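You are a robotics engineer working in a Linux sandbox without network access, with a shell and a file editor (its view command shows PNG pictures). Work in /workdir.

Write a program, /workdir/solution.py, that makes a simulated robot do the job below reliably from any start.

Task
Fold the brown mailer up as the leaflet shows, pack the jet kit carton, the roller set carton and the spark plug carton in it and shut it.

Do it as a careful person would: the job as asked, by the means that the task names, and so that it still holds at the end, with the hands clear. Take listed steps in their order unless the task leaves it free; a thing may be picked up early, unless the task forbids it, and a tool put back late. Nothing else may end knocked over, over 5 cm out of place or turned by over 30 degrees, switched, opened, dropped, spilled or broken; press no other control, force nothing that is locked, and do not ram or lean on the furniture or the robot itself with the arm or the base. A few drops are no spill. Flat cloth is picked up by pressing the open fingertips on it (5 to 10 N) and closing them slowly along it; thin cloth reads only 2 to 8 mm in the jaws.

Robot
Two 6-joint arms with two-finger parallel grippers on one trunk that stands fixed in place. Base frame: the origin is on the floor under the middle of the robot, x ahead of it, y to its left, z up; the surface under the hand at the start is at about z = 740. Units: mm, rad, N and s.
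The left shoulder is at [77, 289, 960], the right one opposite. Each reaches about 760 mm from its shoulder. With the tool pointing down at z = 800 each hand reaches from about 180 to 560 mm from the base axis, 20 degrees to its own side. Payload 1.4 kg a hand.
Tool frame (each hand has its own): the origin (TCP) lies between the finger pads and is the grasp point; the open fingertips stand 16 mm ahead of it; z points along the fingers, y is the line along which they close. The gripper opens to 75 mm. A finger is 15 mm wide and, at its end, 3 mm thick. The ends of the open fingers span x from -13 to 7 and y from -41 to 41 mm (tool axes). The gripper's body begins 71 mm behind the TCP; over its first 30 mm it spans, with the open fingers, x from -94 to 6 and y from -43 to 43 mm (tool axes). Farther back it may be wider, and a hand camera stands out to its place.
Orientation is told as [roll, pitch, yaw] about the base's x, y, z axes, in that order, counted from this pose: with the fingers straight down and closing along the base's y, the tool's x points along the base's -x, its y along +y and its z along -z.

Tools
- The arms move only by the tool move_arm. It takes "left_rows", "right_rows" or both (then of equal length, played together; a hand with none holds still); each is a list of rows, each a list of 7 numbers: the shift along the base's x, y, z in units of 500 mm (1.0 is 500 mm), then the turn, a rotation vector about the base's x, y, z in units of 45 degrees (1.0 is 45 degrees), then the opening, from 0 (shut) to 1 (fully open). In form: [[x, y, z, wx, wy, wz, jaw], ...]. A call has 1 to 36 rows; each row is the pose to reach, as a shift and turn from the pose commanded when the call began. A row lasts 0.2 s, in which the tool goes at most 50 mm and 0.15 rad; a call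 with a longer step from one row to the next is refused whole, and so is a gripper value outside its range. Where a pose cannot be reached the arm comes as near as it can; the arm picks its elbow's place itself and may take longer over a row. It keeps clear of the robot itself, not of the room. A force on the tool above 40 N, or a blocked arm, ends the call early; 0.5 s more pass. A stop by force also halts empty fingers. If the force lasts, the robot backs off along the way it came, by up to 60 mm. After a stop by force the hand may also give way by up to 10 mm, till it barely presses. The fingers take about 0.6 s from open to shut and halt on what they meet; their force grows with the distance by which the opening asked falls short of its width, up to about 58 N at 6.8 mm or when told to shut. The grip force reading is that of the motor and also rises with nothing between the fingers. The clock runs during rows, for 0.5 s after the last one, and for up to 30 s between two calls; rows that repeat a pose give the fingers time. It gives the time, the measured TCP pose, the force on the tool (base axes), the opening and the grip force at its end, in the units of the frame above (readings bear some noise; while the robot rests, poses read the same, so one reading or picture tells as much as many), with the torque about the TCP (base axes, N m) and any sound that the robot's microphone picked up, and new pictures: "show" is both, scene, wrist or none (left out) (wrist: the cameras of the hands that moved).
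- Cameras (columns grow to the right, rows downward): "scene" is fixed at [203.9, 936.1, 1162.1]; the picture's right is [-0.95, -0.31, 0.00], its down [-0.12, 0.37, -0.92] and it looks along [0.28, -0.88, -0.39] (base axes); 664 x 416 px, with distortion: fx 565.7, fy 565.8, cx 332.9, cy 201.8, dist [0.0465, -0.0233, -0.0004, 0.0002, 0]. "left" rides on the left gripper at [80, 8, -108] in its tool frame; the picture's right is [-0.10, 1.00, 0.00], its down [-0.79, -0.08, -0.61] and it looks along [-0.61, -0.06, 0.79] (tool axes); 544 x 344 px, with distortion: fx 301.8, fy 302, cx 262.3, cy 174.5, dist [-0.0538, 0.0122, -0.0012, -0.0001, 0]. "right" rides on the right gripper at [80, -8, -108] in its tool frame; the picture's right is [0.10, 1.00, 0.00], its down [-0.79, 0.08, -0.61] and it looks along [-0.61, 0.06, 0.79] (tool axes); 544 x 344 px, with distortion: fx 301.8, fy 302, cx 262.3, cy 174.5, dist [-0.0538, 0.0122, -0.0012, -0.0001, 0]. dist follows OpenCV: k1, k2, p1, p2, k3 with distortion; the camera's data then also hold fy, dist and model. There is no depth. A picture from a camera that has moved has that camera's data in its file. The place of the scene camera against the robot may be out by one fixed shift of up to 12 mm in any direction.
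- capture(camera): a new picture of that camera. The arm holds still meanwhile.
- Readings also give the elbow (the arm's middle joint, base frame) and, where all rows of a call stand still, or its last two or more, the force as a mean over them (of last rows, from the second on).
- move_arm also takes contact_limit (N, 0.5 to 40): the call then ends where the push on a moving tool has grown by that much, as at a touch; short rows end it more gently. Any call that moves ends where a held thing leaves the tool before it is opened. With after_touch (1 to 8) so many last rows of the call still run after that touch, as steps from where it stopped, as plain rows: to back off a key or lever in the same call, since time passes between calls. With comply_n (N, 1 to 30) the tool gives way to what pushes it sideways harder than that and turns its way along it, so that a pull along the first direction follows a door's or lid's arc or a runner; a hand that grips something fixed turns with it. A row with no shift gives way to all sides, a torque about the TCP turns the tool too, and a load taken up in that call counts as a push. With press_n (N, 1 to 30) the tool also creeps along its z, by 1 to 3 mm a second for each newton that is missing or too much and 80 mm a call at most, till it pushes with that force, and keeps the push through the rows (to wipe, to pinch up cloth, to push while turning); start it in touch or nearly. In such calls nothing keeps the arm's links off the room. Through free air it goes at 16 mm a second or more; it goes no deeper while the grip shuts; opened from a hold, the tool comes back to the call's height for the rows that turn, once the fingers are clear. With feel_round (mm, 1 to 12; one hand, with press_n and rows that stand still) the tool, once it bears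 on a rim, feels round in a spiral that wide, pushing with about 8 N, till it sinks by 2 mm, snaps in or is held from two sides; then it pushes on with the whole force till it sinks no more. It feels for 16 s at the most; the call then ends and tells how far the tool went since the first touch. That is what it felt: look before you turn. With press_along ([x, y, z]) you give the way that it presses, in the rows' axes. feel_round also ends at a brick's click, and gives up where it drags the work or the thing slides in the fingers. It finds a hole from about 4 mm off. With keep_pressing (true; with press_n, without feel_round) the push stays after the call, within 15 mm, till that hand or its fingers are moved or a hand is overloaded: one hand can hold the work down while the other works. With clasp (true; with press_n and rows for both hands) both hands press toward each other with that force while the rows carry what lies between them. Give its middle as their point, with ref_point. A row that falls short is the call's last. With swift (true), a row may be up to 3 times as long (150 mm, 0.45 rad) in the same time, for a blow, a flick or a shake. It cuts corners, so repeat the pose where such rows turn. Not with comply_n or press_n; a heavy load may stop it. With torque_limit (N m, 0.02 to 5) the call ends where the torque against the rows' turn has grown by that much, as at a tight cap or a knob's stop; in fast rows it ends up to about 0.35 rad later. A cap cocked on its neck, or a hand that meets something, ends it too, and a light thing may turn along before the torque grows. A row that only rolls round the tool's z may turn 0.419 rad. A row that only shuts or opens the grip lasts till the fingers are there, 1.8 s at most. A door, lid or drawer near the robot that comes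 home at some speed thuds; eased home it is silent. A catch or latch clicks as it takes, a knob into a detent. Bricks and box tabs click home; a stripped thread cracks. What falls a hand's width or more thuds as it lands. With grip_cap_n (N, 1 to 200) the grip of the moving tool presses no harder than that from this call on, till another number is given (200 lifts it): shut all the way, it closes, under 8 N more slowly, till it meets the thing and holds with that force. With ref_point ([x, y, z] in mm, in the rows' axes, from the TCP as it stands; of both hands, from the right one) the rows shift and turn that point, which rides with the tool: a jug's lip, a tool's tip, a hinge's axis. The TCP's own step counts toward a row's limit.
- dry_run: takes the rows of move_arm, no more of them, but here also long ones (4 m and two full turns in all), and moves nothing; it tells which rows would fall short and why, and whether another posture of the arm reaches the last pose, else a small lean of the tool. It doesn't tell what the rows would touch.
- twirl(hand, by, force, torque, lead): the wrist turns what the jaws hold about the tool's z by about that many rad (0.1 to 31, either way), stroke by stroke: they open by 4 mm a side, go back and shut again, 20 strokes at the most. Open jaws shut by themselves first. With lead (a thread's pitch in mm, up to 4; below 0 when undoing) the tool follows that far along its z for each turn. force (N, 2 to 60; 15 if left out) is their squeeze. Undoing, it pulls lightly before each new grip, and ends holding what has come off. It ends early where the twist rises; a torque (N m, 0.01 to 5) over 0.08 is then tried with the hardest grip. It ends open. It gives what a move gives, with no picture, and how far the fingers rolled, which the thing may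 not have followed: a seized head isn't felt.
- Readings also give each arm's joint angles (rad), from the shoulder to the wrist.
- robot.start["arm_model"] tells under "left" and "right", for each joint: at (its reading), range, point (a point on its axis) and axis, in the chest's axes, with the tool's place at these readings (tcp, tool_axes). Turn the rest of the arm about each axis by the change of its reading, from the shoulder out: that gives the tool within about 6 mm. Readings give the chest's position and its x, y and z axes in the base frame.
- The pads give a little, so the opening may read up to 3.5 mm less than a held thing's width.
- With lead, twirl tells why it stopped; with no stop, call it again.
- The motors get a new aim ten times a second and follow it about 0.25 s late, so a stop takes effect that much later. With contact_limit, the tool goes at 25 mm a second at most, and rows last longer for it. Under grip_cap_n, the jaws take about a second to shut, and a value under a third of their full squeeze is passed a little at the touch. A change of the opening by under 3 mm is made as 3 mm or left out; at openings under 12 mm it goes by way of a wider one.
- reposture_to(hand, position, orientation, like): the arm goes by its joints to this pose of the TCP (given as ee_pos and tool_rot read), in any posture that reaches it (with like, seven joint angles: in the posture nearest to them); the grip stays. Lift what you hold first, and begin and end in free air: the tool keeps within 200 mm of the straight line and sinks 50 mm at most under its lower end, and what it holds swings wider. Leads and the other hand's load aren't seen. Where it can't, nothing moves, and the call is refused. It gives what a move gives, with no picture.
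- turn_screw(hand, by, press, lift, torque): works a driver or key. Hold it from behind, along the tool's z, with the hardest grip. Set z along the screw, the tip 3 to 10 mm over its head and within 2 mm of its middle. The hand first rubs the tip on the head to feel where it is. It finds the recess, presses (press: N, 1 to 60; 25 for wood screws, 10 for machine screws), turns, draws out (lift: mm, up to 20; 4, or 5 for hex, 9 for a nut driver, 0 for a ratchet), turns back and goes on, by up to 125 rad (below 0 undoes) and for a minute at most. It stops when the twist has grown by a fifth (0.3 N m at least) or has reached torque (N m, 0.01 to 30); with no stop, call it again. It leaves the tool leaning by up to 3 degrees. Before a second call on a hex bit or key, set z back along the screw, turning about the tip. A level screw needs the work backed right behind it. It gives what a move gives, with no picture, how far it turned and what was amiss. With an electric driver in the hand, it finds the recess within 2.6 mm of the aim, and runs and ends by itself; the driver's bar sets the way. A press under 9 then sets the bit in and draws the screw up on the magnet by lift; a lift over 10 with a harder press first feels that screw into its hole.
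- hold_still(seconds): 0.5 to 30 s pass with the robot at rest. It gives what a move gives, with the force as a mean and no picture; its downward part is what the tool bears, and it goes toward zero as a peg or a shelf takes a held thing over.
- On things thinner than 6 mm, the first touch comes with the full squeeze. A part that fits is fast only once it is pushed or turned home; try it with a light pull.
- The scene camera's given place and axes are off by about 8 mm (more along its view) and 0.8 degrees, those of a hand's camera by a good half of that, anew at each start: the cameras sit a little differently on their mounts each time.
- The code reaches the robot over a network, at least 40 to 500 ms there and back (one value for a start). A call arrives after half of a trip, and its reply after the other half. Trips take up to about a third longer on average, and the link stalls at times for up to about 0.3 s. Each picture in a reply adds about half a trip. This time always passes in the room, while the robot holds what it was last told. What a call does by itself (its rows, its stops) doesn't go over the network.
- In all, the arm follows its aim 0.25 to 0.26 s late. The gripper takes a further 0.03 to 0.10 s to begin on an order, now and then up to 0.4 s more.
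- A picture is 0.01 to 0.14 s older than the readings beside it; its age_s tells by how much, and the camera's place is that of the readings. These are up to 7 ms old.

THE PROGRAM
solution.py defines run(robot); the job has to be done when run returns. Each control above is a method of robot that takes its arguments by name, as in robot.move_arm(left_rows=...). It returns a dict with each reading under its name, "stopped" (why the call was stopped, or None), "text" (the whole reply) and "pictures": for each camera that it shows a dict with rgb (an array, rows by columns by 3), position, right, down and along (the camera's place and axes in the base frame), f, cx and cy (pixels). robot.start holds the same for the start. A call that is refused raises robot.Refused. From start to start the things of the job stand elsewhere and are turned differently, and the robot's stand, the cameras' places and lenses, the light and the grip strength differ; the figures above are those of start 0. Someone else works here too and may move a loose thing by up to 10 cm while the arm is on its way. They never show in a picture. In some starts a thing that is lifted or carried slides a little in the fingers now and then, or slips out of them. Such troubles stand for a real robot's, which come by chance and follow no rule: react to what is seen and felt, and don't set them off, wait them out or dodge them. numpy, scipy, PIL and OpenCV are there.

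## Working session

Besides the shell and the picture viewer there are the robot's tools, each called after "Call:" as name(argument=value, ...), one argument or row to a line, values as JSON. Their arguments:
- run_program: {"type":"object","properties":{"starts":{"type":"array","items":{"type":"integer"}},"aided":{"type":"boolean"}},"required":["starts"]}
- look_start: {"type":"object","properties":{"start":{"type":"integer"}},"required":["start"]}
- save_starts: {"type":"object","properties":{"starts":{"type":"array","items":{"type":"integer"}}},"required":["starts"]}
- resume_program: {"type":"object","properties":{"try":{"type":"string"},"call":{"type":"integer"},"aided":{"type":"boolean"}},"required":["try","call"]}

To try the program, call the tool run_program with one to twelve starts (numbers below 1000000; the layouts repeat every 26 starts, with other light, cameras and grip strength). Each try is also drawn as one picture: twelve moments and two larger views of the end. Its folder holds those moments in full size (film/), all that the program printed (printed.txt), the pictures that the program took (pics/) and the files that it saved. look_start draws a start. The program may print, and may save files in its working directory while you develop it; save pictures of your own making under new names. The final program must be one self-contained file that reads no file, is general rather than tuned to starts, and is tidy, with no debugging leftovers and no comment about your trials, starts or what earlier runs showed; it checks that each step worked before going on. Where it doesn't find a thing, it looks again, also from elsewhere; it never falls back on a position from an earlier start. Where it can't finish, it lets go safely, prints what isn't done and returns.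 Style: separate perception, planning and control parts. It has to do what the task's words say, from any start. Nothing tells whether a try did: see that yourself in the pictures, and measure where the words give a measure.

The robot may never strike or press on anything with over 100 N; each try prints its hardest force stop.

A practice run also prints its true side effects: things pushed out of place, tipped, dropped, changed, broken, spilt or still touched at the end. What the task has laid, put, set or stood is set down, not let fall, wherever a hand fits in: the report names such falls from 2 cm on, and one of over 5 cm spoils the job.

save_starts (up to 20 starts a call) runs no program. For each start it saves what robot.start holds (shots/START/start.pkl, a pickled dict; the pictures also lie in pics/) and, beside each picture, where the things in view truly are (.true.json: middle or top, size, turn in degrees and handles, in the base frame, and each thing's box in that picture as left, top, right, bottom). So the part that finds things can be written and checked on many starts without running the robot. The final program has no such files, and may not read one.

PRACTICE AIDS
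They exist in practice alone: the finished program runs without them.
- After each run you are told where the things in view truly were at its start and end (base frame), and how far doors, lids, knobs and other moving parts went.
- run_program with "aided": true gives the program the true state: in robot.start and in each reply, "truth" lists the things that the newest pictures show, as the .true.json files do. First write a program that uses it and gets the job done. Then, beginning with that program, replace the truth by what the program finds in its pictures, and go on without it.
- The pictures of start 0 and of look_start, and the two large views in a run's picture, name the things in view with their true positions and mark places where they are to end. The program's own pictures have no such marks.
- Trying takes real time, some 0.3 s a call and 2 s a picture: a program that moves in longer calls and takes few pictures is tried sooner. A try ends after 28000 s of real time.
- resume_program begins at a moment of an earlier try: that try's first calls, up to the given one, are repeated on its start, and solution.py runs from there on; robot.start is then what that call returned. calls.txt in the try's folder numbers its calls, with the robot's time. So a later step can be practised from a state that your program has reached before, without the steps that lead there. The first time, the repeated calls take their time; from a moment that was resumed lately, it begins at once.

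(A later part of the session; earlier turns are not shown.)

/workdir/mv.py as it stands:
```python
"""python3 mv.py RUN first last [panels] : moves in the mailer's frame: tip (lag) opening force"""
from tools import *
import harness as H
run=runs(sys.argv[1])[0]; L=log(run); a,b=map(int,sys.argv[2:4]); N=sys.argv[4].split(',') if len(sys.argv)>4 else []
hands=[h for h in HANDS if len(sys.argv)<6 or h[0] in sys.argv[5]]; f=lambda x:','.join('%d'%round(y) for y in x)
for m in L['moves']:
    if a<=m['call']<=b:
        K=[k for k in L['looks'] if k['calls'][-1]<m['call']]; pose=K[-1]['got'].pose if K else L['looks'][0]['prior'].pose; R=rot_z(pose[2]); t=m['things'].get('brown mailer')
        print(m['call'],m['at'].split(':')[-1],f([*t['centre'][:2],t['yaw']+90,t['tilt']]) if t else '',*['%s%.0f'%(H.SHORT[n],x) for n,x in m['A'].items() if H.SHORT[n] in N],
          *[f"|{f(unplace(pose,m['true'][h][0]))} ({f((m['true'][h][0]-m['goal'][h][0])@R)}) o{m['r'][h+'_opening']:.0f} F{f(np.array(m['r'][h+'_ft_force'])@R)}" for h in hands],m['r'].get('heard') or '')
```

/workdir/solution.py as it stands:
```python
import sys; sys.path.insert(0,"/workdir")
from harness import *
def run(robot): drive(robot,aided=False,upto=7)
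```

Call:
run_program(
  starts=[230,232,256,258,282,284],
  aided=true,
)

```text
start 230: the program ran to its end; ended at 607 s after 286 calls; force stops 0; side effects: none; picture: runs/069_start230/film.png
truly, at the start (base frame, mm): brown mailer middle [341.0, -11.0, 741.0], turned -71.0 degrees; jet kit carton middle [371.0, 304.0, 748.0], turned 23.0 degrees; brown mailer inside top [345.0, -10.0, 743.0], turned -71.0 degrees; roller set carton middle [452.0, -387.0, 749.0], turned 151.0 degrees; spark plug carton middle [329.0, -368.0, 750.0], turned -143.0 degrees; brown mailer right inner wall middle [412.0, -218.0, 741.0], turned to 0.0 degrees (shut 90.0, open 0.0); brown mailer right wall top middle [400.0, -181.0, 741.0], turned to 0.0 degrees (shut 90.0, open 0.0); brown mailer right front ear middle [291.0, -163.0, 741.0], turned to -0.0 degrees (shut 90.0, open 0.0); brown mailer left outer wall middle [296.0, 121.0, 741.0], turned to 0.0 degrees (shut 90.0, open 0.0); brown mailer left front ear middle [208.0, 78.0, 741.0], turned to -0.0 degrees (shut 90.0, open 0.0); brown mailer left wall top middle [283.0, 159.0, 741.0], turned to 0.0 degrees (shut 90.0, open 0.0); brown mailer right outer wall middle [387.0, -143.0, 741.0], turned to 0.0 degrees (shut 90.0, open 0.0); brown mailer front wall middle [249.0, -43.0, 741.0], turned to 0.0 degrees (shut 90.0, open 0.0); brown mailer left inner wall middle [270.0, 196.0, 741.0], turned to 0.0 degrees (shut 90.0, open 0.0); brown mailer left back ear middle [391.0, 141.0, 741.0], turned to 0.0 degrees (shut 90.0, open 0.0); brown mailer back wall middle [434.0, 21.0, 741.0], turned to -0.0 degrees (shut 90.0, open 0.0)
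truly, at the end (base frame, mm): brown mailer middle [362.0, 25.0, 746.0], turned -88.0 degrees; jet kit carton middle [424.0, 406.0, 748.0], turned 16.0 degrees; brown mailer inside top [366.0, 25.0, 747.0], turned -88.0 degrees; roller set carton middle [452.0, -387.0, 749.0], turned 151.0 degrees; spark plug carton middle [329.0, -368.0, 750.0], turned -143.0 degrees; brown mailer left front ear middle [326.0, 125.0, 784.0], turned to 87.4 degrees (shut 90.0, open 0.0); brown mailer right front ear middle [332.0, -77.0, 784.0], turned to 88.3 degrees (shut 90.0, open 0.0); brown mailer front wall middle [302.0, 23.0, 786.0], turned to 87.9 degrees (shut 90.0, open 0.0); brown mailer left outer wall middle [358.0, 165.0, 746.0], turned to 0.2 degrees (shut 90.0, open 0.0); brown mailer right outer wall middle [366.0, -115.0, 746.0], turned to 0.0 degrees (shut 90.0, open 0.0); brown mailer left wall top middle [357.0, 205.0, 746.0], turned to 0.1 degrees (shut 90.0, open 0.0); brown mailer right wall top middle [367.0, -155.0, 746.0], turned to 0.1 degrees (shut 90.0, open 0.0); brown mailer left back ear middle [455.0, 126.0, 770.0], turned to 93.1 degrees (shut 90.0, open 0.0); brown mailer right back ear middle [460.0, -70.0, 770.0], turned to 93.2 degrees (shut 90.0, open 0.0); brown mailer left inner wall middle [355.0, 244.0, 746.0], turned to -0.0 degrees (shut 90.0, open 0.0); brown mailer right inner wall middle [368.0, -194.0, 746.0], turned to -0.0 degrees (shut 90.0, open 0.0)
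truly, parts that move: brown mailer right inner wall turns from 90 (shut) to 0 (open) degrees: 0 at the start, 0 to 0 on the way, -0 at the end; brown mailer right wall top turns from 90 (shut) to 0 (open) degrees: 0 at the start, 0 to 0.1 on the way, 0.1 at the end; brown mailer right front ear turns from 90 (shut) to 0 (open) degrees: -0 at the start, -27.9 to 149.3 on the way, 88.3 at the end; brown mailer left outer wall turns from 90 (shut) to 0 (open) degrees: 0 at the start, 0 to 2.8 on the way, 0.2 at the end; brown mailer left front ear turns from 90 (shut) to 0 (open) degrees: -0 at the start, -27.9 to 148 on the way, 87.4 at the end; brown mailer left wall top turns from 90 (shut) to 0 (open) degrees: 0 at the start, 0 to 0.1 on the way, 0.1 at the end; brown mailer right outer wall turns from 90 (shut) to 0 (open) degrees: 0 at the start, 0 to 2.8 on the way, 0 at the end; brown mailer front wall turns from 90 (shut) to 0 (open) degrees: 0 at the start, 0 to 147 on the way, 87.9 at the end
ALL DONE
t None calls 286 cpu 38 MB 205

start 232: the program ran to its end; ended at 547 s after 249 calls; force stops 0; side effects: none; picture: runs/069_start232/film.png
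truly, at the start (base frame, mm): brown mailer middle [322.0, 21.0, 741.0], turned -55.0 degrees; jet kit carton middle [279.0, 358.0, 748.0], turned -135.0 degrees; brown mailer inside top [325.0, 23.0, 743.0], turned -55.0 degrees; roller set carton middle [411.0, -330.0, 749.0], turned -63.0 degrees; spark plug carton middle [257.0, -317.0, 750.0], turned 74.0 degrees; brown mailer right front ear middle [315.0, -139.0, 741.0], turned to -0.0 degrees (shut 90.0, open 0.0); brown mailer left outer wall middle [242.0, 136.0, 741.0], turned to 0.0 degrees (shut 90.0, open 0.0); brown mailer right outer wall middle [402.0, -94.0, 741.0], turned to 0.0 degrees (shut 90.0, open 0.0); brown mailer front wall middle [242.0, -34.0, 741.0], turned to 0.0 degrees (shut 90.0, open 0.0); brown mailer left wall top middle [220.0, 169.0, 741.0], turned to 0.0 degrees (shut 90.0, open 0.0); brown mailer right wall top middle [424.0, -127.0, 741.0], turned to 0.0 degrees (shut 90.0, open 0.0); brown mailer left front ear middle [170.0, 71.0, 741.0], turned to -0.0 degrees (shut 90.0, open 0.0); brown mailer right inner wall middle [447.0, -159.0, 741.0], turned to 0.0 degrees (shut 90.0, open 0.0); brown mailer left back ear middle [329.0, 181.0, 741.0], turned to 0.0 degrees (shut 90.0, open 0.0); brown mailer left inner wall middle [197.0, 201.0, 741.0], turned to 0.0 degrees (shut 90.0, open 0.0); brown mailer back wall middle [403.0, 77.0, 741.0], turned to -0.0 degrees (shut 90.0, open 0.0)
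truly, at the end (base frame, mm): brown mailer middle [357.0, -11.0, 754.0], turned -83.0 degrees; jet kit carton middle [279.0, 358.0, 748.0], turned -135.0 degrees; brown mailer inside top [361.0, -11.0, 755.0], turned -83.0 degrees; roller set carton middle [422.0, -390.0, 749.0], turned -14.0 degrees; spark plug carton middle [257.0, -317.0, 750.0], turned 74.0 degrees; brown mailer left front ear middle [318.0, 85.0, 796.0], turned to 88.8 degrees (shut 90.0, open 0.0); brown mailer right front ear middle [342.0, -115.0, 796.0], turned to 88.0 degrees (shut 90.0, open 0.0); brown mailer front wall middle [303.0, -18.0, 802.0], turned to 88.2 degrees (shut 90.0, open 0.0); brown mailer left outer wall middle [339.0, 128.0, 754.0], turned to 0.1 degrees (shut 90.0, open 0.0); brown mailer right outer wall middle [374.0, -150.0, 754.0], turned to 0.3 degrees (shut 90.0, open 0.0); brown mailer left wall top middle [334.0, 167.0, 754.0], turned to 0.1 degrees (shut 90.0, open 0.0); brown mailer right wall top middle [379.0, -190.0, 754.0], turned to 0.1 degrees (shut 90.0, open 0.0); brown mailer left inner wall middle [330.0, 206.0, 754.0], turned to -0.0 degrees (shut 90.0, open 0.0); brown mailer right inner wall middle [384.0, -229.0, 755.0], turned to -0.0 degrees (shut 90.0, open 0.0); brown mailer left back ear middle [438.0, 96.0, 771.0], turned to 96.9 degrees (shut 90.0, open 0.0); brown mailer right back ear middle [462.0, -95.0, 771.0], turned to 97.7 degrees (shut 90.0, open 0.0)
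truly, parts that move: brown mailer right front ear turns from 90 (shut) to 0 (open) degrees: -0 at the start, -27.9 to 148.9 on the way, 88 at the end; brown mailer left outer wall turns from 90 (shut) to 0 (open) degrees: 0 at the start, 0 to 2.7 on the way, 0.1 at the end; brown mailer right outer wall turns from 90 (shut) to 0 (open) degrees: 0 at the start, 0 to 2.7 on the way, 0.3 at the end; brown mailer front wall turns from 90 (shut) to 0 (open) degrees: 0 at the start, 0 to 147 on the way, 88.2 at the end; brown mailer left wall top turns from 90 (shut) to 0 (open) degrees: 0 at the start, 0 to 0.1 on the way, 0.1 at the end; brown mailer right wall top turns from 90 (shut) to 0 (open) degrees: 0 at the start, 0 to 0.1 on the way, 0.1 at the end; brown mailer left front ear turns from 90 (shut) to 0 (open) degrees: -0 at the start, -27.9 to 150.4 on the way, 88.8 at the end; brown mailer right inner wall turns from 90 (shut) to 0 (open) degrees: 0 at the start, 0 to 0 on the way, -0 at the end
ALL DONE
t None calls 249 cpu 36 MB 203

start 256: the program ran to its end; ended at 617 s after 286 calls; force stops 0; side effects: none; picture: runs/069_start256/film.png
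truly, at the start (base frame, mm): brown mailer middle [341.0, -11.0, 741.0], turned -71.0 degrees; jet kit carton middle [371.0, 304.0, 748.0], turned 23.0 degrees; brown mailer inside top [345.0, -10.0, 743.0], turned -71.0 degrees; roller set carton middle [452.0, -387.0, 749.0], turned 151.0 degrees; spark plug carton middle [329.0, -368.0, 750.0], turned -143.0 degrees; brown mailer left front ear middle [208.0, 78.0, 741.0], turned to -0.0 degrees (shut 90.0, open 0.0); brown mailer left outer wall middle [296.0, 121.0, 741.0], turned to 0.0 degrees (shut 90.0, open 0.0); brown mailer front wall middle [249.0, -43.0, 741.0], turned to 0.0 degrees (shut 90.0, open 0.0); brown mailer left wall top middle [283.0, 159.0, 741.0], turned to 0.0 degrees (shut 90.0, open 0.0); brown mailer right inner wall middle [412.0, -218.0, 741.0], turned to 0.0 degrees (shut 90.0, open 0.0); brown mailer right wall top middle [400.0, -181.0, 741.0], turned to 0.0 degrees (shut 90.0, open 0.0); brown mailer right front ear middle [291.0, -163.0, 741.0], turned to -0.0 degrees (shut 90.0, open 0.0); brown mailer left inner wall middle [270.0, 196.0, 741.0], turned to 0.0 degrees (shut 90.0, open 0.0); brown mailer left back ear middle [391.0, 141.0, 741.0], turned to 0.0 degrees (shut 90.0, open 0.0); brown mailer right outer wall middle [387.0, -143.0, 741.0], turned to 0.0 degrees (shut 90.0, open 0.0); brown mailer back wall middle [434.0, 21.0, 741.0], turned to -0.0 degrees (shut 90.0, open 0.0)
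truly, at the end (base frame, mm): brown mailer middle [363.0, 29.0, 746.0], turned -90.0 degrees; jet kit carton middle [423.0, 405.0, 748.0], turned 16.0 degrees; brown mailer inside top [367.0, 29.0, 747.0], turned -90.0 degrees; roller set carton middle [452.0, -387.0, 749.0], turned 151.0 degrees; spark plug carton middle [329.0, -368.0, 750.0], turned -143.0 degrees; brown mailer left front ear middle [330.0, 129.0, 785.0], turned to 88.1 degrees (shut 90.0, open 0.0); brown mailer right front ear middle [331.0, -72.0, 785.0], turned to 87.6 degrees (shut 90.0, open 0.0); brown mailer front wall middle [303.0, 28.0, 787.0], turned to 87.9 degrees (shut 90.0, open 0.0); brown mailer left outer wall middle [362.0, 169.0, 746.0], turned to 0.1 degrees (shut 90.0, open 0.0); brown mailer right outer wall middle [363.0, -111.0, 746.0], turned to 0.2 degrees (shut 90.0, open 0.0); brown mailer left wall top middle [362.0, 209.0, 746.0], turned to 0.1 degrees (shut 90.0, open 0.0); brown mailer right wall top middle [363.0, -151.0, 746.0], turned to 0.0 degrees (shut 90.0, open 0.0); brown mailer right back ear middle [459.0, -69.0, 770.0], turned to 94.1 degrees (shut 90.0, open 0.0); brown mailer left back ear middle [458.0, 128.0, 770.0], turned to 92.7 degrees (shut 90.0, open 0.0); brown mailer left inner wall middle [362.0, 248.0, 746.0], turned to -0.0 degrees (shut 90.0, open 0.0); brown mailer right inner wall middle [363.0, -190.0, 746.0], turned to -0.0 degrees (shut 90.0, open 0.0)
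truly, parts that move: brown mailer left front ear turns from 90 (shut) to 0 (open) degrees: -0 at the start, -27.9 to 149.3 on the way, 88.1 at the end; brown mailer left outer wall turns from 90 (shut) to 0 (open) degrees: 0 at the start, 0 to 2.5 on the way, 0.1 at the end; brown mailer front wall turns from 90 (shut) to 0 (open) degrees: 0 at the start, 0 to 147.1 on the way, 87.9 at the end; brown mailer left wall top turns from 90 (shut) to 0 (open) degrees: 0 at the start, 0 to 0.1 on the way, 0.1 at the end; brown mailer right inner wall turns from 90 (shut) to 0 (open) degrees: 0 at the start, 0 to 0 on the way, -0 at the end; brown mailer right wall top turns from 90 (shut) to 0 (open) degrees: 0 at the start, 0 to 0.1 on the way, 0 at the end; brown mailer right front ear turns from 90 (shut) to 0 (open) degrees: -0 at the start, -27.9 to 148.2 on the way, 87.6 at the end; brown mailer left inner wall turns from 90 (shut) to 0 (open) degrees: 0 at the start, 0 to 0 on the way, -0 at the end
ALL DONE
t None calls 286 cpu 40 MB 203

start 258: the program ran to its end; ended at 529 s after 239 calls; force stops 0; side effects: none; picture: runs/069_start258/film.png
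truly, at the start (base frame, mm): brown mailer middle [322.0, 21.0, 741.0], turned -55.0 degrees; jet kit carton middle [279.0, 358.0, 748.0], turned -135.0 degrees; brown mailer inside top [325.0, 23.0, 743.0], turned -55.0 degrees; roller set carton middle [411.0, -330.0, 749.0], turned -63.0 degrees; spark plug carton middle [257.0, -317.0, 750.0], turned 74.0 degrees; brown mailer right front ear middle [315.0, -139.0, 741.0], turned to -0.0 degrees (shut 90.0, open 0.0); brown mailer right wall top middle [424.0, -127.0, 741.0], turned to 0.0 degrees (shut 90.0, open 0.0); brown mailer right outer wall middle [402.0, -94.0, 741.0], turned to 0.0 degrees (shut 90.0, open 0.0); brown mailer right inner wall middle [447.0, -159.0, 741.0], turned to 0.0 degrees (shut 90.0, open 0.0); brown mailer front wall middle [242.0, -34.0, 741.0], turned to 0.0 degrees (shut 90.0, open 0.0); brown mailer left outer wall middle [242.0, 136.0, 741.0], turned to 0.0 degrees (shut 90.0, open 0.0); brown mailer right back ear middle [474.0, -29.0, 741.0], turned to 0.0 degrees (shut 90.0, open 0.0); brown mailer left wall top middle [220.0, 169.0, 741.0], turned to 0.0 degrees (shut 90.0, open 0.0); brown mailer left back ear middle [329.0, 181.0, 741.0], turned to 0.0 degrees (shut 90.0, open 0.0); brown mailer left inner wall middle [197.0, 201.0, 741.0], turned to 0.0 degrees (shut 90.0, open 0.0); brown mailer back wall middle [403.0, 77.0, 741.0], turned to -0.0 degrees (shut 90.0, open 0.0)
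truly, at the end (base frame, mm): brown mailer middle [359.0, -46.0, 752.0], turned -87.0 degrees; jet kit carton middle [279.0, 358.0, 748.0], turned -135.0 degrees; brown mailer inside top [363.0, -46.0, 753.0], turned -87.0 degrees; roller set carton middle [421.0, -420.0, 749.0], turned -18.0 degrees; spark plug carton middle [257.0, -317.0, 750.0], turned 74.0 degrees; brown mailer right front ear middle [336.0, -148.0, 793.0], turned to 87.5 degrees (shut 90.0, open 0.0); brown mailer left front ear middle [325.0, 53.0, 793.0], turned to 88.6 degrees (shut 90.0, open 0.0); brown mailer front wall middle [304.0, -49.0, 798.0], turned to 88.3 degrees (shut 90.0, open 0.0); brown mailer right outer wall middle [367.0, -186.0, 752.0], turned to -0.0 degrees (shut 90.0, open 0.0); brown mailer left outer wall middle [352.0, 94.0, 752.0], turned to 0.2 degrees (shut 90.0, open 0.0); brown mailer right wall top middle [369.0, -226.0, 752.0], turned to 0.1 degrees (shut 90.0, open 0.0); brown mailer left wall top middle [349.0, 134.0, 752.0], turned to 0.1 degrees (shut 90.0, open 0.0); brown mailer right back ear middle [460.0, -137.0, 770.0], turned to 97.7 degrees (shut 90.0, open 0.0); brown mailer right inner wall middle [371.0, -265.0, 752.0], turned to -0.0 degrees (shut 90.0, open 0.0); brown mailer left inner wall middle [347.0, 173.0, 753.0], turned to -0.0 degrees (shut 90.0, open 0.0); brown mailer left back ear middle [449.0, 56.0, 770.0], turned to 96.6 degrees (shut 90.0, open 0.0)
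truly, parts that move: brown mailer right front ear turns from 90 (shut) to 0 (open) degrees: -0 at the start, -27.9 to 148 on the way, 87.5 at the end; brown mailer right wall top turns from 90 (shut) to 0 (open) degrees: 0 at the start, 0 to 0.1 on the way, 0.1 at the end; brown mailer right outer wall turns from 90 (shut) to 0 (open) degrees: 0 at the start, 0 to 2.7 on the way, -0 at the end; brown mailer right inner wall turns from 90 (shut) to 0 (open) degrees: 0 at the start, 0 to 0 on the way, -0 at the end; brown mailer front wall turns from 90 (shut) to 0 (open) degrees: 0 at the start, 0 to 147.1 on the way, 88.3 at the end; brown mailer left outer wall turns from 90 (shut) to 0 (open) degrees: 0 at the start, 0 to 2.6 on the way, 0.2 at the end; brown mailer right back ear turns from 90 (shut) to 0 (open) degrees: 0 at the start, 0 to 164.2 on the way, 97.7 at the end; brown mailer left wall top turns from 90 (shut) to 0 (open) degrees: 0 at the start, 0 to 0.1 on the way, 0.1 at the end
ALL DONE
t None calls 239 cpu 36 MB 203

start 282: the program ran to its end; ended at 519 s after 243 calls; force stops 0; side effects: none; picture: runs/069_start282/film.png
truly, at the start (base frame, mm): brown mailer middle [341.0, -11.0, 741.0], turned -71.0 degrees; jet kit carton middle [371.0, 304.0, 748.0], turned 23.0 degrees; brown mailer inside top [345.0, -10.0, 743.0], turned -71.0 degrees; roller set carton middle [452.0, -387.0, 749.0], turned 151.0 degrees; spark plug carton middle [329.0, -368.0, 750.0], turned -143.0 degrees; brown mailer right inner wall middle [412.0, -218.0, 741.0], turned to 0.0 degrees (shut 90.0, open 0.0); brown mailer right wall top middle [400.0, -181.0, 741.0], turned to 0.0 degrees (shut 90.0, open 0.0); brown mailer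 right outer wall middle [387.0, -143.0, 741.0], turned to 0.0 degrees (shut 90.0, open 0.0); brown mailer right front ear middle [291.0, -163.0, 741.0], turned to -0.0 degrees (shut 90.0, open 0.0); brown mailer left front ear middle [208.0, 78.0, 741.0], turned to -0.0 degrees (shut 90.0, open 0.0); brown mailer front wall middle [249.0, -43.0, 741.0], turned to 0.0 degrees (shut 90.0, open 0.0); brown mailer left outer wall middle [296.0, 121.0, 741.0], turned to 0.0 degrees (shut 90.0, open 0.0); brown mailer right back ear middle [474.0, -100.0, 741.0], turned to 0.0 degrees (shut 90.0, open 0.0); brown mailer left wall top middle [283.0, 159.0, 741.0], turned to 0.0 degrees (shut 90.0, open 0.0); brown mailer left back ear middle [391.0, 141.0, 741.0], turned to 0.0 degrees (shut 90.0, open 0.0); brown mailer left inner wall middle [270.0, 196.0, 741.0], turned to 0.0 degrees (shut 90.0, open 0.0)
truly, at the end (base frame, mm): brown mailer middle [361.0, -15.0, 753.0], turned -88.0 degrees; jet kit carton middle [315.0, 306.0, 748.0], turned 23.0 degrees; brown mailer inside top [365.0, -15.0, 754.0], turned -88.0 degrees; roller set carton middle [452.0, -387.0, 749.0], turned 151.0 degrees; spark plug carton middle [329.0, -368.0, 750.0], turned -143.0 degrees; brown mailer left front ear middle [330.0, 84.0, 795.0], turned to 88.5 degrees (shut 90.0, open 0.0); brown mailer right front ear middle [337.0, -117.0, 795.0], turned to 88.2 degrees (shut 90.0, open 0.0); brown mailer front wall middle [306.0, -17.0, 801.0], turned to 88.3 degrees (shut 90.0, open 0.0); brown mailer left outer wall middle [356.0, 125.0, 753.0], turned to 0.1 degrees (shut 90.0, open 0.0); brown mailer right outer wall middle [365.0, -155.0, 753.0], turned to 0.1 degrees (shut 90.0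, open 0.0); brown mailer left wall top middle [355.0, 164.0, 754.0], turned to 0.1 degrees (shut 90.0, open 0.0); brown mailer right wall top middle [367.0, -195.0, 754.0], turned to 0.1 degrees (shut 90.0, open 0.0); brown mailer left inner wall middle [354.0, 204.0, 754.0], turned to -0.0 degrees (shut 90.0, open 0.0); brown mailer right inner wall middle [368.0, -234.0, 754.0], turned to -0.0 degrees (shut 90.0, open 0.0); brown mailer left back ear middle [452.0, 84.0, 771.0], turned to 96.8 degrees (shut 90.0, open 0.0); brown mailer right back ear middle [458.0, -109.0, 771.0], turned to 96.8 degrees (shut 90.0, open 0.0)
truly, parts that move: brown mailer right inner wall turns from 90 (shut) to 0 (open) degrees: 0 at the start, 0 to 0 on the way, -0 at the end; brown mailer right wall top turns from 90 (shut) to 0 (open) degrees: 0 at the start, 0 to 0.1 on the way, 0.1 at the end; brown mailer right outer wall turns from 90 (shut) to 0 (open) degrees: 0 at the start, 0 to 2.7 on the way, 0.1 at the end; brown mailer right front ear turns from 90 (shut) to 0 (open) degrees: -0 at the start, -27.9 to 149.3 on the way, 88.2 at the end; brown mailer left front ear turns from 90 (shut) to 0 (open) degrees: -0 at the start, -27.9 to 149.7 on the way, 88.5 at the end; brown mailer front wall turns from 90 (shut) to 0 (open) degrees: 0 at the start, 0 to 147.2 on the way, 88.3 at the end; brown mailer left outer wall turns from 90 (shut) to 0 (open) degrees: 0 at the start, 0 to 2.7 on the way, 0.1 at the end; brown mailer right back ear turns from 90 (shut) to 0 (open) degrees: 0 at the start, 0 to 163.1 on the way, 96.8 at the end
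ALL DONE
t None calls 243 cpu 54 MB 202

start 284: the program ran to its end; ended at 549 s after 237 calls; force stops 0; side effects: none; picture: runs/069_start284/film.png
truly, at the start (base frame, mm): brown mailer middle [322.0, 21.0, 741.0], turned -55.0 degrees; jet kit carton middle [279.0, 358.0, 748.0], turned -135.0 degrees; brown mailer inside top [325.0, 23.0, 743.0], turned -55.0 degrees; roller set carton middle [411.0, -330.0, 749.0], turned -63.0 degrees; spark plug carton middle [257.0, -317.0, 750.0], turned 74.0 degrees; brown mailer left back ear middle [329.0, 181.0, 741.0], turned to 0.0 degrees (shut 90.0, open 0.0); brown mailer left outer wall middle [242.0, 136.0, 741.0], turned to 0.0 degrees (shut 90.0, open 0.0); brown mailer back wall middle [403.0, 77.0, 741.0], turned to -0.0 degrees (shut 90.0, open 0.0); brown mailer left wall top middle [220.0, 169.0, 741.0], turned to 0.0 degrees (shut 90.0, open 0.0); brown mailer left front ear middle [170.0, 71.0, 741.0], turned to -0.0 degrees (shut 90.0, open 0.0); brown mailer left inner wall middle [197.0, 201.0, 741.0], turned to 0.0 degrees (shut 90.0, open 0.0); brown mailer front wall middle [242.0, -34.0, 741.0], turned to 0.0 degrees (shut 90.0, open 0.0); brown mailer left lid wing middle [414.0, 230.0, 741.0], turned to 0.0 degrees (shut 90.0, open 0.0); brown mailer lid middle [482.0, 132.0, 741.0], turned to -0.0 degrees (shut 90.0, open 0.0); brown mailer right front ear middle [315.0, -139.0, 741.0], turned to -0.0 degrees (shut 90.0, open 0.0); brown mailer right back ear middle [474.0, -29.0, 741.0], turned to 0.0 degrees (shut 90.0, open 0.0)
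truly, at the end (base frame, mm): brown mailer middle [355.0, -12.0, 754.0], turned -82.0 degrees; jet kit carton middle [279.0, 358.0, 748.0], turned -135.0 degrees; brown mailer inside top [359.0, -11.0, 755.0], turned -82.0 degrees; roller set carton middle [420.0, -388.0, 749.0], turned -14.0 degrees; spark plug carton middle [257.0, -317.0, 750.0], turned 74.0 degrees; brown mailer left front ear middle [315.0, 83.0, 796.0], turned to 91.0 degrees (shut 90.0, open 0.0); brown mailer right front ear middle [341.0, -115.0, 796.0], turned to 88.3 degrees (shut 90.0, open 0.0); brown mailer front wall middle [301.0, -19.0, 802.0], turned to 88.4 degrees (shut 90.0, open 0.0); brown mailer left outer wall middle [336.0, 127.0, 754.0], turned to 0.2 degrees (shut 90.0, open 0.0); brown mailer right outer wall middle [373.0, -151.0, 754.0], turned to 0.2 degrees (shut 90.0, open 0.0); brown mailer left wall top middle [331.0, 166.0, 754.0], turned to 0.1 degrees (shut 90.0, open 0.0); brown mailer right wall top middle [379.0, -190.0, 754.0], turned to 0.0 degrees (shut 90.0, open 0.0); brown mailer left inner wall middle [325.0, 205.0, 754.0], turned to -0.0 degrees (shut 90.0, open 0.0); brown mailer left back ear middle [435.0, 96.0, 771.0], turned to 98.0 degrees (shut 90.0, open 0.0); brown mailer right back ear middle [461.0, -95.0, 771.0], turned to 96.8 degrees (shut 90.0, open 0.0); brown mailer right inner wall middle [384.0, -229.0, 754.0], turned to -0.0 degrees (shut 90.0, open 0.0)
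truly, parts that move: brown mailer left back ear turns from 90 (shut) to 0 (open) degrees: 0 at the start, -0.2 to 164.7 on the way, 98 at the end; brown mailer left outer wall turns from 90 (shut) to 0 (open) degrees: 0 at the start, 0 to 2.7 on the way, 0.2 at the end; brown mailer back wall turns from 90 (shut) to 0 (open) degrees: -0 at the start, -0 to 40.8 on the way, 12.7 at the end; brown mailer left wall top turns from 90 (shut) to 0 (open) degrees: 0 at the start, 0 to 0.1 on the way, 0.1 at the end; brown mailer left front ear turns from 90 (shut) to 0 (open) degrees: -0 at the start, -27.9 to 153.8 on the way, 91 at the end; brown mailer left inner wall turns from 90 (shut) to 0 (open) degrees: 0 at the start, 0 to 0 on the way, -0 at the end; brown mailer front wall turns from 90 (shut) to 0 (open) degrees: 0 at the start, 0 to 147.1 on the way, 88.4 at the end; brown mailer left lid wing turns from 90 (shut) to 0 (open) degrees: 0 at the start, 0 to 0.1 on the way, 0 at the end
ALL DONE
t None calls 237 cpu 35 MB 203
```

```bash
cd /workdir && cp tmp/v1.py solution.py; python3 det.py 069_start230 1 4 | cut -c1-1500; python3 det.py 069_start256 2 4 | cut -c1-1200;  python3 det.py 069_start282 2 3 | cut -c1-600; python3 det.py 069_start232 2 3 | cut -c1-600
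```

```text
== 069_start230
#1@56 grip jet kit Grip(hand='left', turn=0, pitch=30, offset=np.float64(0.0)) 45.1 77 ag0.98(358 21 3.8 t-0)  err [-0.2 -0. 0. ] t-0 87 ag0.98(362 25 1.3 t-0)lfe2 low2  err [-0.2 0.1 0.1] t-0 cal [362. 25.6 1.3] [361.6 25.9 1.1] [19, 18] {2, 2} 
#2@125 155 ag0.97(362 26 1.2 t6)lfe0 fw41 bw9 l-3  err [ 0.6 -0.1 0. ] t-0 169 ag0.97(362 26 1.1 t6)fw88 low0 lfe-13 rfe-12  err [-0.2 0.1 -0. ] t-0 
#3@169 186 ag0.97(362 25 1.0 t5)  err [-0.1 -0.4 0. ] t0 203 ag0.96(362 25 0.8 t5)lbe5 low2  err [ 0.3 -0.2 -0.1] t-0 220 ag0.97(362 24 0.6 t4)lbe94 t-2  err [ 0.4 -0.3 -0.1] t-1 
#4@220 237 ag0.97(362 25 1.2 t5)low0 rbe5  err [ 0.2 -0.9 0. ] t-0 254 ag0.97(363 25 1.2 t4)rbe95 low2  err [ 0.7 -0.1 0. ] t-1 
== 069_start256
#2@125 155 ag0.95(363 28 0.5 t6)lfe0 fw42 bw8 l-3 t-2  err [0.8 0. 0.2] t-0 169 ag0.95(363 27 0.5 t6)fw88 lfe-13 rfe-12  err [ 0.6 -0.6 0.2] t-0 
#3@169 186 ag0.95(363 28 0.3 t5)lbe4  err [0.1 0.2 0. ] t-0 203 ag0.96(363 27 -0.1 t5)  err [ 0.5 -0.3 -0. ] t-0 220 ag0.95(363 27 -0.2 t4)lbe93  err [ 0.4 -0.2 0.1] t-0 
#4@220 237 ag0.95(363 28 0.0 t4)rbe5  err [ 0.7 -0.7 0. ] t-0 254 ag0.96(363 28 0.3 t4)rbe96  err [ 0.5 -0.5 -0. ] t-0 
== 069_start282
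#2@133 163 ag0.96(358 -17 2.1 t14)lfe0 fw43 bw15 low2 riw2  err [1.6 0.3 0. ] t-1 lwt-4 rwt-4 177 ag0.97(357 -17 2.1 t15)fw89 low0 row0 lfe-14 rfe-13  err [0.7 0.5 0. ] t-1 lwt-4 rwt-3 
#3@177 194 ag0.97(358 -18 2.0 t13)lbe98 row2  err [ 1.2 -0.2 -0. ] t-1 lwt-4 rwt-4 
== 069_start232
#2@139 [151 lever:1797 right out of reach, : row 2 (row 2: the arm would meet the r] 169 ag0.97(353 -14 7.0 t15)fw41 bw16 low2  err [-0.1 -0.6 -0.1] t-0 183 ag0.98(353 -14 7.0 t15)fw89 t-2 lfe-13 rfe-13  err [-0.3 -0.6 -0.1] t-1 
#3@183 200 ag0.97(354 -14 7.0 t13)bw14 t0 l-2 lbe98  err [ 1. -0.9 0. ] t-1 
```

```bash
cd /workdir && python3 mv.py 069_start230 126 152 bw,fw,l,t | cut -c1-170; echo; python3 mv.py 069_start282 134 152 bw,fw,l,t | cut -c1-170
```

```text
126 1807 362,26,1,0 fw0 bw-0 l0 |-151,101,61 (0,-1,1) o75 F0,0,1 |92,-11,92 (0,-2,0) o0 F-3,-1,0 
127 1808 362,26,1,0 fw0 bw-0 l0 |-151,102,60 (-1,0,0) o75 F0,0,0 |91,9,30 (-1,-1,3) o0 F-6,-3,1 
128 1808 362,26,1,0 fw0 bw-0 l0 |-151,102,60 (-1,0,0) o75 F1,0,0 |90,8,-1 (-2,-2,-3) o0 F1,-1,20 
129 1796 362,26,1,0 fw0 bw-0 l0 |-142,71,11 (-1,-1,2) o75 F0,1,2 |90,8,-1 (-2,-2,-3) o0 F1,0,20 
130 1797 362,26,1,0 fw0 bw-0 l0 |-141,71,-1 (-2,-1,0) o75 F-2,1,8 |90,8,-1 (-2,-2,-3) o0 F1,0,19 
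131 1798 362,26,1,0 fw-0 bw-0 l0 |-131,72,-1 (-1,0,0) o75 F-7,1,0 |87,9,-2 (-5,-2,-4) o0 F2,-1,21 
132 1800 365,26,1,18 fw7 bw18 l0 |-118,72,69 (-3,-1,-5) o75 F-6,0,0 |87,9,-2 (-5,-2,-4) o0 F3,-1,20 
134 1803 362,26,1,4 fw1 bw4 l0 |-151,73,21 (-1,1,-1) o75 F1,-1,0 |87,9,-2 (-5,-2,-4) o0 F3,-2,21 
135 1805 362,26,1,4 fw1 bw4 l0 |-151,73,21 (-1,1,-1) o75 F1,0,-1 |90,9,-1 (-2,-1,-3) o0 F3,1,21 
136 1796 362,26,1,4 fw1 bw4 l0 |-142,72,9 (-1,0,0) o75 F2,0,1 |90,8,-1 (-2,-2,-3) o0 F0,0,21 
137 1797 362,26,1,4 fw1 bw4 l0 |-144,72,0 (-5,0,1) o75 F0,-2,9 |90,9,-1 (-2,-2,-3) o0 F0,-1,20 
138 1798 362,26,1,5 fw1 bw5 l0 |-127,71,1 (3,-1,2) o75 F-5,1,0 |88,8,-2 (-4,-2,-4) o0 F3,-1,21 
140 1800 377,26,1,42 fw6 bw41 l0 |-73,70,124 (0,-2,-7) o75 F1,-3,-1 |88,8,-1 (-4,-2,-3) o0 F2,-2,20 
142 1803 364,26,1,16 fw1 bw16 l0 |-146,71,44 (0,-1,2) o75 F0,1,1 |88,8,-1 (-4,-2,-3) o0 F2,0,21 
143 1805 364,26,1,16 fw1 bw16 l0 |-146,71,44 (0,-1,2) o75 F-1,0,0 |90,9,0 (-2,-1,-2) o0 F3,0,20 
144 1813 363,26,1,15 fw1 bw15 l0 |-110,72,0 (0,0,1) o75 F-1,0,5 |90,9,-1 (-2,-2,-3) o0 F0,1,20 
145 1816 363,26,1,15 fw1 bw15 l0 |-111,73,0 (-1,1,1) o75 F-2,0,5 |28,-20,44 (0,0,-3) o0 F0,-1,0 
146 1817 363,26,1,15 fw1 bw15 l0 |-111,73,0 (-1,1,1) o75 F-1,1,6 |29,-17,30 (1,3,3) o0 F3,1,0 
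147 1817 361,26,1,3 fw20 bw7 l-4 |-111,73,0 (0,1,1) o75 F0,1,3 |25,-20,1 (-3,0,-1) o0 F1,1,21 
148 1818 361,26,1,0 fw85 bw3 l-4 |-66,72,55 (-2,0,-2) o75 F-4,0,-3 |25,-20,-1 (-3,-1,-3) o0 F0,1,21 
149 1819 361,26,1,0 fw40 bw3 l-4 |-130,73,98 (0,1,-2) o75 F0,-2,-2 |25,-20,-1 (-3,-1,-3) o0 F2,-1,22 
150 1820 361,26,1,0 fw40 bw4 l-4 |-131,73,98 (-1,0,-2) o75 F1,0,0 |27,-18,5 (-1,1,3) o0 F-3,-2,2 
151 1820 362,26,1,6 fw40 bw8 l-2 |-131,73,98 (-1,0,-2) o75 F0,0,0 |26,-30,118 (-2,0,-4) o0 F-4,0,-2 
152 1588 362,26,1,6 fw40 |-85,73,227 (0,1,-1) o75 F-2,1,-1 |-61,-105,228 (1,0,-1) o75 F4,2,0 

134 1807 355,-15,2,0 fw0 bw-0 l0 |93,9,93 (1,0,1) o0 F-5,3,0 |-149,-104,62 (0,1,2) o75 F0,1,1 
135 1808 355,-15,2,0 fw0 bw-0 l0 |93,-11,29 (1,0,2) o0 F-1,1,1 |-149,-103,62 (0,1,2) o75 F1,1,0 
136 1808 355,-15,2,0 fw0 bw-0 l0 |92,-9,-1 (0,2,-3) o0 F0,1,20 |-149,-103,62 (0,1,2) o75 F0,0,0 
137 1796 355,-15,2,0 fw0 bw-0 l0 |93,-8,-1 (1,3,-3) o0 F-1,0,20 |-140,-75,11 (0,-1,2) o75 F-1,-2,2 
138 1797 355,-15,2,0 fw0 bw-0 l0 |93,-8,-1 (1,3,-3) o0 F-1,0,20 |-139,-73,-1 (0,1,0) o74 F-1,0,7 
139 1798 355,-15,2,0 fw-0 bw0 l0 |89,-8,-2 (-4,3,-4) o0 F3,1,20 |-130,-75,0 (-2,-1,1) o75 F-7,-1,0 
140 1800 359,-15,2,19 fw7 bw18 l0 |89,-8,-2 (-3,3,-4) o0 F3,-1,21 |-117,-75,70 (-2,-1,-4) o75 F-8,-1,0 
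142 1803 356,-15,2,5 fw1 bw5 l0 |89,-8,-2 (-3,3,-4) o0 F2,0,20 |-150,-76,21 (0,-2,0) o75 F1,1,-1 
143 1805 356,-15,2,5 fw1 bw5 l0 |93,-9,0 (0,1,-2) o0 F3,1,21 |-150,-76,21 (0,-2,0) o75 F2,0,0 
144 1796 356,-15,2,5 fw1 bw5 l0 |94,-9,0 (1,2,-2) o0 F1,2,22 |-140,-74,10 (0,0,1) o75 F-1,-3,2 
145 1797 356,-15,2,4 fw1 bw4 l0 |94,-9,0 (1,2,-2) o0 F1,-1,20 |-140,-74,-1 (-2,0,0) o74 F-1,0,10 
146 1798 356,-15,2,4 fw1 bw4 l0 |91,-9,-1 (-1,2,-3) o0 F3,1,20 |-127,-74,1 (2,0,2) o75 F-6,-1,1 
148 1800 371,-15,2,41 fw6 bw41 l0 |91,-9,-1 (-1,2,-3) o0 F3,0,20 |-74,-73,122 (-2,1,-8) o75 F-2,0,-2 
150 1803 358,-16,2,16 fw1 bw16 l0 |91,-9,-1 (-1,2,-3) o0 F1,0,20 |-144,-74,43 (0,0,0) o75 F0,-2,0 
151 1805 358,-16,2,16 fw1 bw16 l0 |93,-9,0 (1,2,-2) o0 F2,-1,20 |-145,-75,43 (0,-1,1) o75 F-1,-1,0 
152 1813 357,-16,2,14 fw1 bw14 l0 |93,-9,-1 (0,2,-3) o0 F1,0,20 |-110,-74,0 (0,0,1) o74 F-1,0,6 
```

```bash
cd /workdir && python3 mv.py 069_start230 170 220 bw,lbe,l l | cut -c1-120; echo; python3 mv.py 069_start282 178 190 bw,lbe,l l| cut -c1-120
```

```text
170 1864 362,26,1,6 lbe0 bw7 |73,190,104 (0,0,4) o75 F4,0,0 
171 1865 362,26,1,6 lbe0 bw7 |102,173,16 (-1,1,4) o75 F-5,0,2 
172 1866 362,26,1,6 lbe0 bw7 |102,172,16 (-1,0,4) o75 F0,1,0 
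173 1866 361,26,1,0 lbe0 bw3 |102,172,16 (-1,0,4) o75 F0,0,1 
174 1867 361,26,1,0 lbe0 bw3 |99,172,3 (-4,6,3) o75 F-1,1,6 
175 1868 361,26,1,0 lbe-0 bw3 |100,153,3 (-3,1,3) o75 F-3,5,6 
176 1870 361,26,1,0 lbe1 bw3 l-3 |104,122,43 (-1,-7,2) o75 F2,1,-1 
177 1870 361,26,1,0 lbe1 bw3 l-3 |102,74,47 (-1,-6,3) o75 F-2,0,1 
178 1870 361,26,1,0 lbe1 bw3 l-3 |100,60,19 (-3,0,-1) o75 F-1,1,0 
180 1873 361,26,1,0 lbe1 bw3 |81,131,107 (-2,0,-1) o75 F-2,0,-2 
181 1874 361,26,1,0 lbe1 bw3 |80,131,107 (-3,0,-2) o75 F0,0,-1 
182 1874 362,26,1,5 lbe1 bw7 |80,131,107 (-3,0,-2) o75 F1,0,-1 
183 1588 362,26,1,5 lbe1 |-40,132,224 (0,0,-3) o75 F-1,2,-2 
187 1864 362,26,1,5 lbe1 bw7 |73,190,103 (0,0,3) o75 F1,0,0 
188 1865 362,26,1,5 lbe1 bw7 |103,172,14 (0,0,2) o75 F-1,1,2 
189 1866 362,26,1,5 lbe1 bw7 |103,172,14 (0,0,2) o75 F-2,0,0 
190 1866 361,26,1,0 lbe1 bw3 |103,172,14 (0,0,2) o75 F-1,1,0 
191 1867 361,26,1,0 lbe1 bw3 |99,171,3 (-4,5,3) o75 F-5,1,8 
192 1868 361,26,1,0 lbe0 bw3 |100,153,3 (-3,1,3) o75 F-1,5,5 
193 1870 361,26,1,0 lbe5 bw2 l-3 |102,123,42 (-3,-6,1) o75 F0,0,-1 
194 1870 361,26,1,0 lbe5 bw2 l-3 |101,74,47 (-2,-6,2) o75 F5,-1,0 
195 1870 361,26,1,0 lbe5 bw2 l-3 |99,60,18 (-4,0,-2) o75 F0,0,1 
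197 1873 361,26,1,0 lbe5 bw2 |81,131,105 (-2,0,-4) o75 F5,0,-1 
198 1874 361,26,1,0 lbe5 bw2 |81,131,105 (-2,0,-3) o75 F1,1,0 
199 1874 362,26,1,5 lbe5 bw7 |81,131,105 (-2,0,-3) o75 F1,-1,0 
200 1588 362,26,1,5 lbe5 |-41,133,227 (0,1,1) o75 F3,-2,1 
204 1864 362,26,1,5 lbe5 bw7 |74,191,102 (1,1,2) o75 F0,-1,2 
205 1865 362,26,1,5 lbe5 bw7 |102,173,15 (-1,1,3) o75 F-3,0,1 
206 1866 362,26,1,5 lbe5 bw7 |102,172,14 (-1,0,2) o75 F-1,1,-1 
207 1866 361,26,1,0 lbe5 bw3 |102,172,14 (-1,0,2) o75 F0,0,0 
208 1867 361,26,1,0 lbe5 bw3 |98,172,2 (-5,6,2) o75 F-4,1,6 
209 1868 361,25,1,0 lbe7 bw2 |100,150,4 (-3,-2,4) o75 F-2,2,3 
210 1870 361,25,1,0 lbe51 bw2 |100,128,39 (-5,-1,-1) o75 F-1,1,-1 
211 1870 361,25,1,0 lbe115 bw2 l-3 |101,78,47 (-2,-1,3) o75 F-4,2,1 
212 1870 361,25,1,0 lbe157 bw2 l-3 |102,57,23 (-1,-3,3) o75 F-1,0,1 
214 1873 361,25,1,0 lbe93 bw2 |80,131,106 (-3,0,-2) o75 F-5,1,-1 
215 1874 361,25,1,0 lbe93 bw2 |80,132,106 (-3,1,-2) o75 F-1,0,-1 
216 1874 362,25,1,5 lbe93 bw7 |80,132,106 (-3,1,-2) o75 F1,1,0 
217 1588 362,25,1,5 lbe93 |-42,132,227 (-2,0,0) o75 F1,0,-2 

178 1864 358,-16,2,15 lbe0 bw15 |73,190,102 (0,0,2) o74 F-1,0,2 
179 1865 358,-16,2,15 lbe0 bw15 |102,171,13 (-1,-1,1) o74 F-4,0,2 
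180 1866 358,-16,2,15 lbe0 bw15 |102,171,13 (-1,-1,1) o74 F-1,0,0 
181 1866 355,-16,2,0 lbe0 bw15 |102,171,13 (-1,-1,1) o74 F-1,1,0 
182 1867 355,-16,2,0 lbe0 bw15 |99,172,2 (-4,6,2) o74 F-5,3,7 
183 1868 355,-16,2,0 lbe0 bw15 |100,149,3 (-3,-3,3) o74 F0,3,4 
184 1870 355,-16,2,0 lbe46 bw15 l-0 |100,128,43 (-5,-1,-5) o74 F0,1,-1 
185 1870 355,-16,2,0 lbe118 bw14 l-0 |103,78,51 (0,-1,2) o74 F-4,3,2 
186 1870 355,-16,2,0 lbe163 bw12 l-0 |106,59,25 (3,-1,2) o74 F0,1,2 
188 1873 355,-16,2,0 lbe97 bw12 |82,132,111 (-1,1,-4) o74 F-1,0,-2 
189 1874 355,-16,2,0 lbe97 bw12 |82,132,111 (-1,1,-4) o74 F-1,0,-1 
190 1874 357,-16,2,14 lbe97 bw13 |82,132,111 (-1,1,-4) o74 F1,1,-1 
```

```bash
cd /workdir && ls runs/069_start230/pics | grep png | tr '\n' ' ' | cut -c600-1500; python3 - <<'E'
import cv2,numpy as np
r='runs/069_start230/pics/'
a=cv2.resize(cv2.imread(r+'169_scene.png')[30:300,0:420],None,fx=2,fy=2,interpolation=cv2.INTER_CUBIC)
b=cv2.imread(r+'167_left.png'); c=cv2.imread(r+'168_right.png')
h=np.vstack([b,c]); a=np.vstack([a,np.zeros((h.shape[0]-a.shape[0],a.shape[1],3),np.uint8)])
cv2.imwrite('tmp/a.png',np.hstack([a,h]))
E
```

```text
_left.png 110_left.png 113_left.png 115_left.png 117_left.png 119_left.png 122_left.png 124_left.png 127_left.png 129_right.png 131_right.png 133_right.png 136_right.png 138_right.png 140_right.png 143_right.png 145_right.png 147_right.png 180_left.png 181_right.png 182_scene.png 196_left.png 197_right.png 198_scene.png 215_left.png 216_right.png 217_scene.png 233_left.png 234_right.png 235_scene.png 251_left.png 252_right.png 253_scene.png 269_left.png 270_right.png 271_scene.png 287_left.png 288_right.png 289_scene.png 304_left.png 305_right.png 306_scene.png 321_left.png 322_right.png 323_scene.png [ WARN:0@0.008] global loadsave.cpp:275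 findDecoder imread_('runs/069_start230/pics/169_scene.png'): can't open/read file: check file path/integrity
Traceback (most recent call last):
  File "<stdin>", line 3, in <module>
TypeError: 'NoneType' object is not subscriptable
```

View /workdir/tmp/a.png

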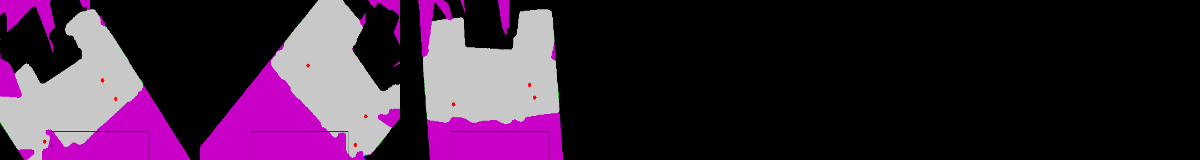

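```bash
cd /workdir && python3 - <<'E'
import cv2,numpy as np
r='runs/069_start230/pics/'
a=cv2.resize(cv2.imread(r+'198_scene.png')[30:340,0:420],None,fx=2,fy=2,interpolation=cv2.INTER_CUBIC)
b=cv2.imread(r+'196_left.png'); c=cv2.imread(r+'197_right.png')
h=np.vstack([b,c]); a=np.vstack([a,np.zeros((h.shape[0]-a.shape[0],a.shape[1],3),np.uint8)])
cv2.imwrite('tmp/a.png',np.hstack([a,h]))
E
```

```text
(no output)
```

View /workdir/tmp/a.png

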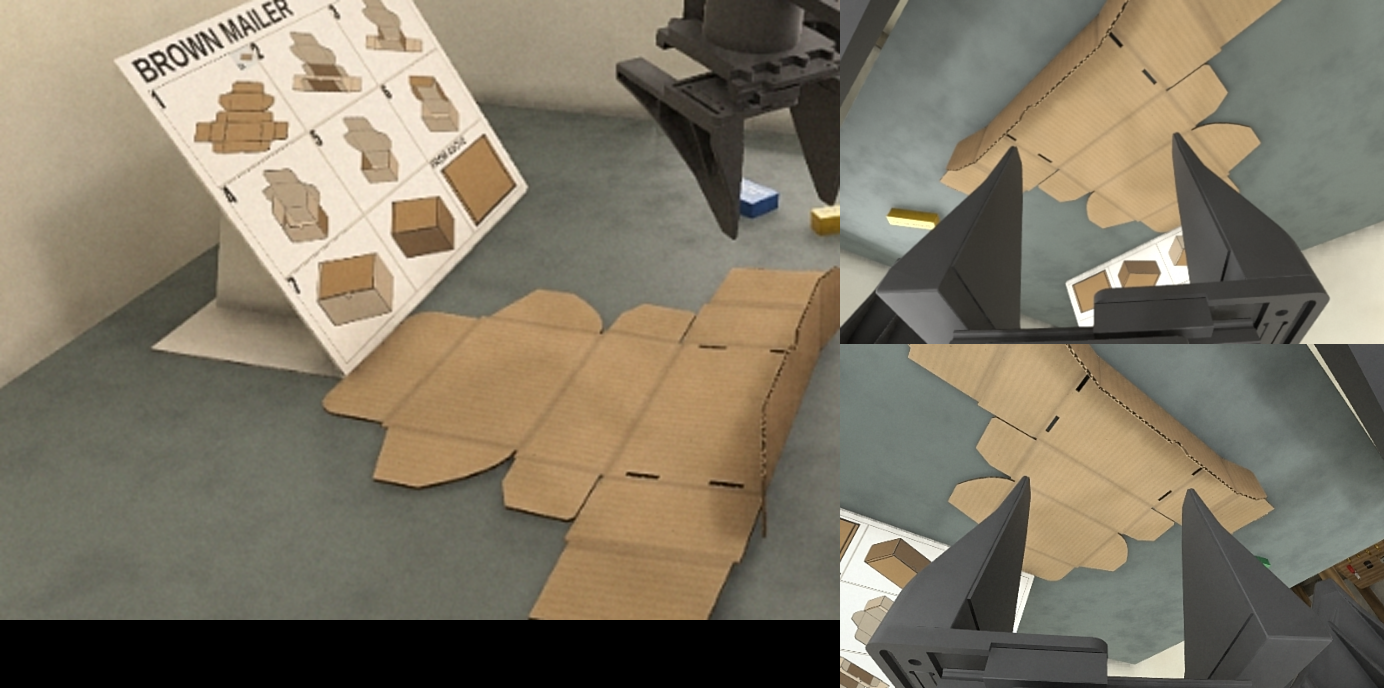

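```bash
cd /workdir && sed -n 200,232p runs/068_start232/calls.txt | awk '{printf "%s %s %s | ", $1,$2,$4}'; python3 - <<'E'
import cv2,numpy as np
r='runs/068_start232/pics/'
ims=[cv2.imread(r+f'{n}_scene.png')[40:384,0:544] for n in (243,259)]
w=[cv2.imread(r+f'{n}_left.png') for n in (241,257)]
cv2.imwrite('tmp/a.png',np.vstack([np.hstack(ims),np.hstack(w)]))
E
```

```text
200 430.3 move_arm | 201 438.0 hold_still | 202 443.1 move_arm | 203 445.4 move_arm | 204 446.9 move_arm | 205 450.0 move_arm | 206 450.2 capture | 207 450.5 capture | 208 450.8 capture | 209 455.1 move_arm | 210 456.4 move_arm | 211 457.3 move_arm | 212 460.2 move_arm | 213 461.6 move_arm | 214 463.3 move_arm | 215 464.6 move_arm | 216 465.9 move_arm | 217 468.2 move_arm | 218 470.8 move_arm | 219 473.8 move_arm | 220 475.0 move_arm | 221 475.2 capture | 222 475.5 capture | 223 475.8 capture | 224 485.2 move_arm | 225 486.5 move_arm | 226 487.5 move_arm | 227 490.4 move_arm | 228 491.8 move_arm | 229 493.5 move_arm | 230 496.8 move_arm | 231 499.9 move_arm | 232 503.1 move_arm | 
```

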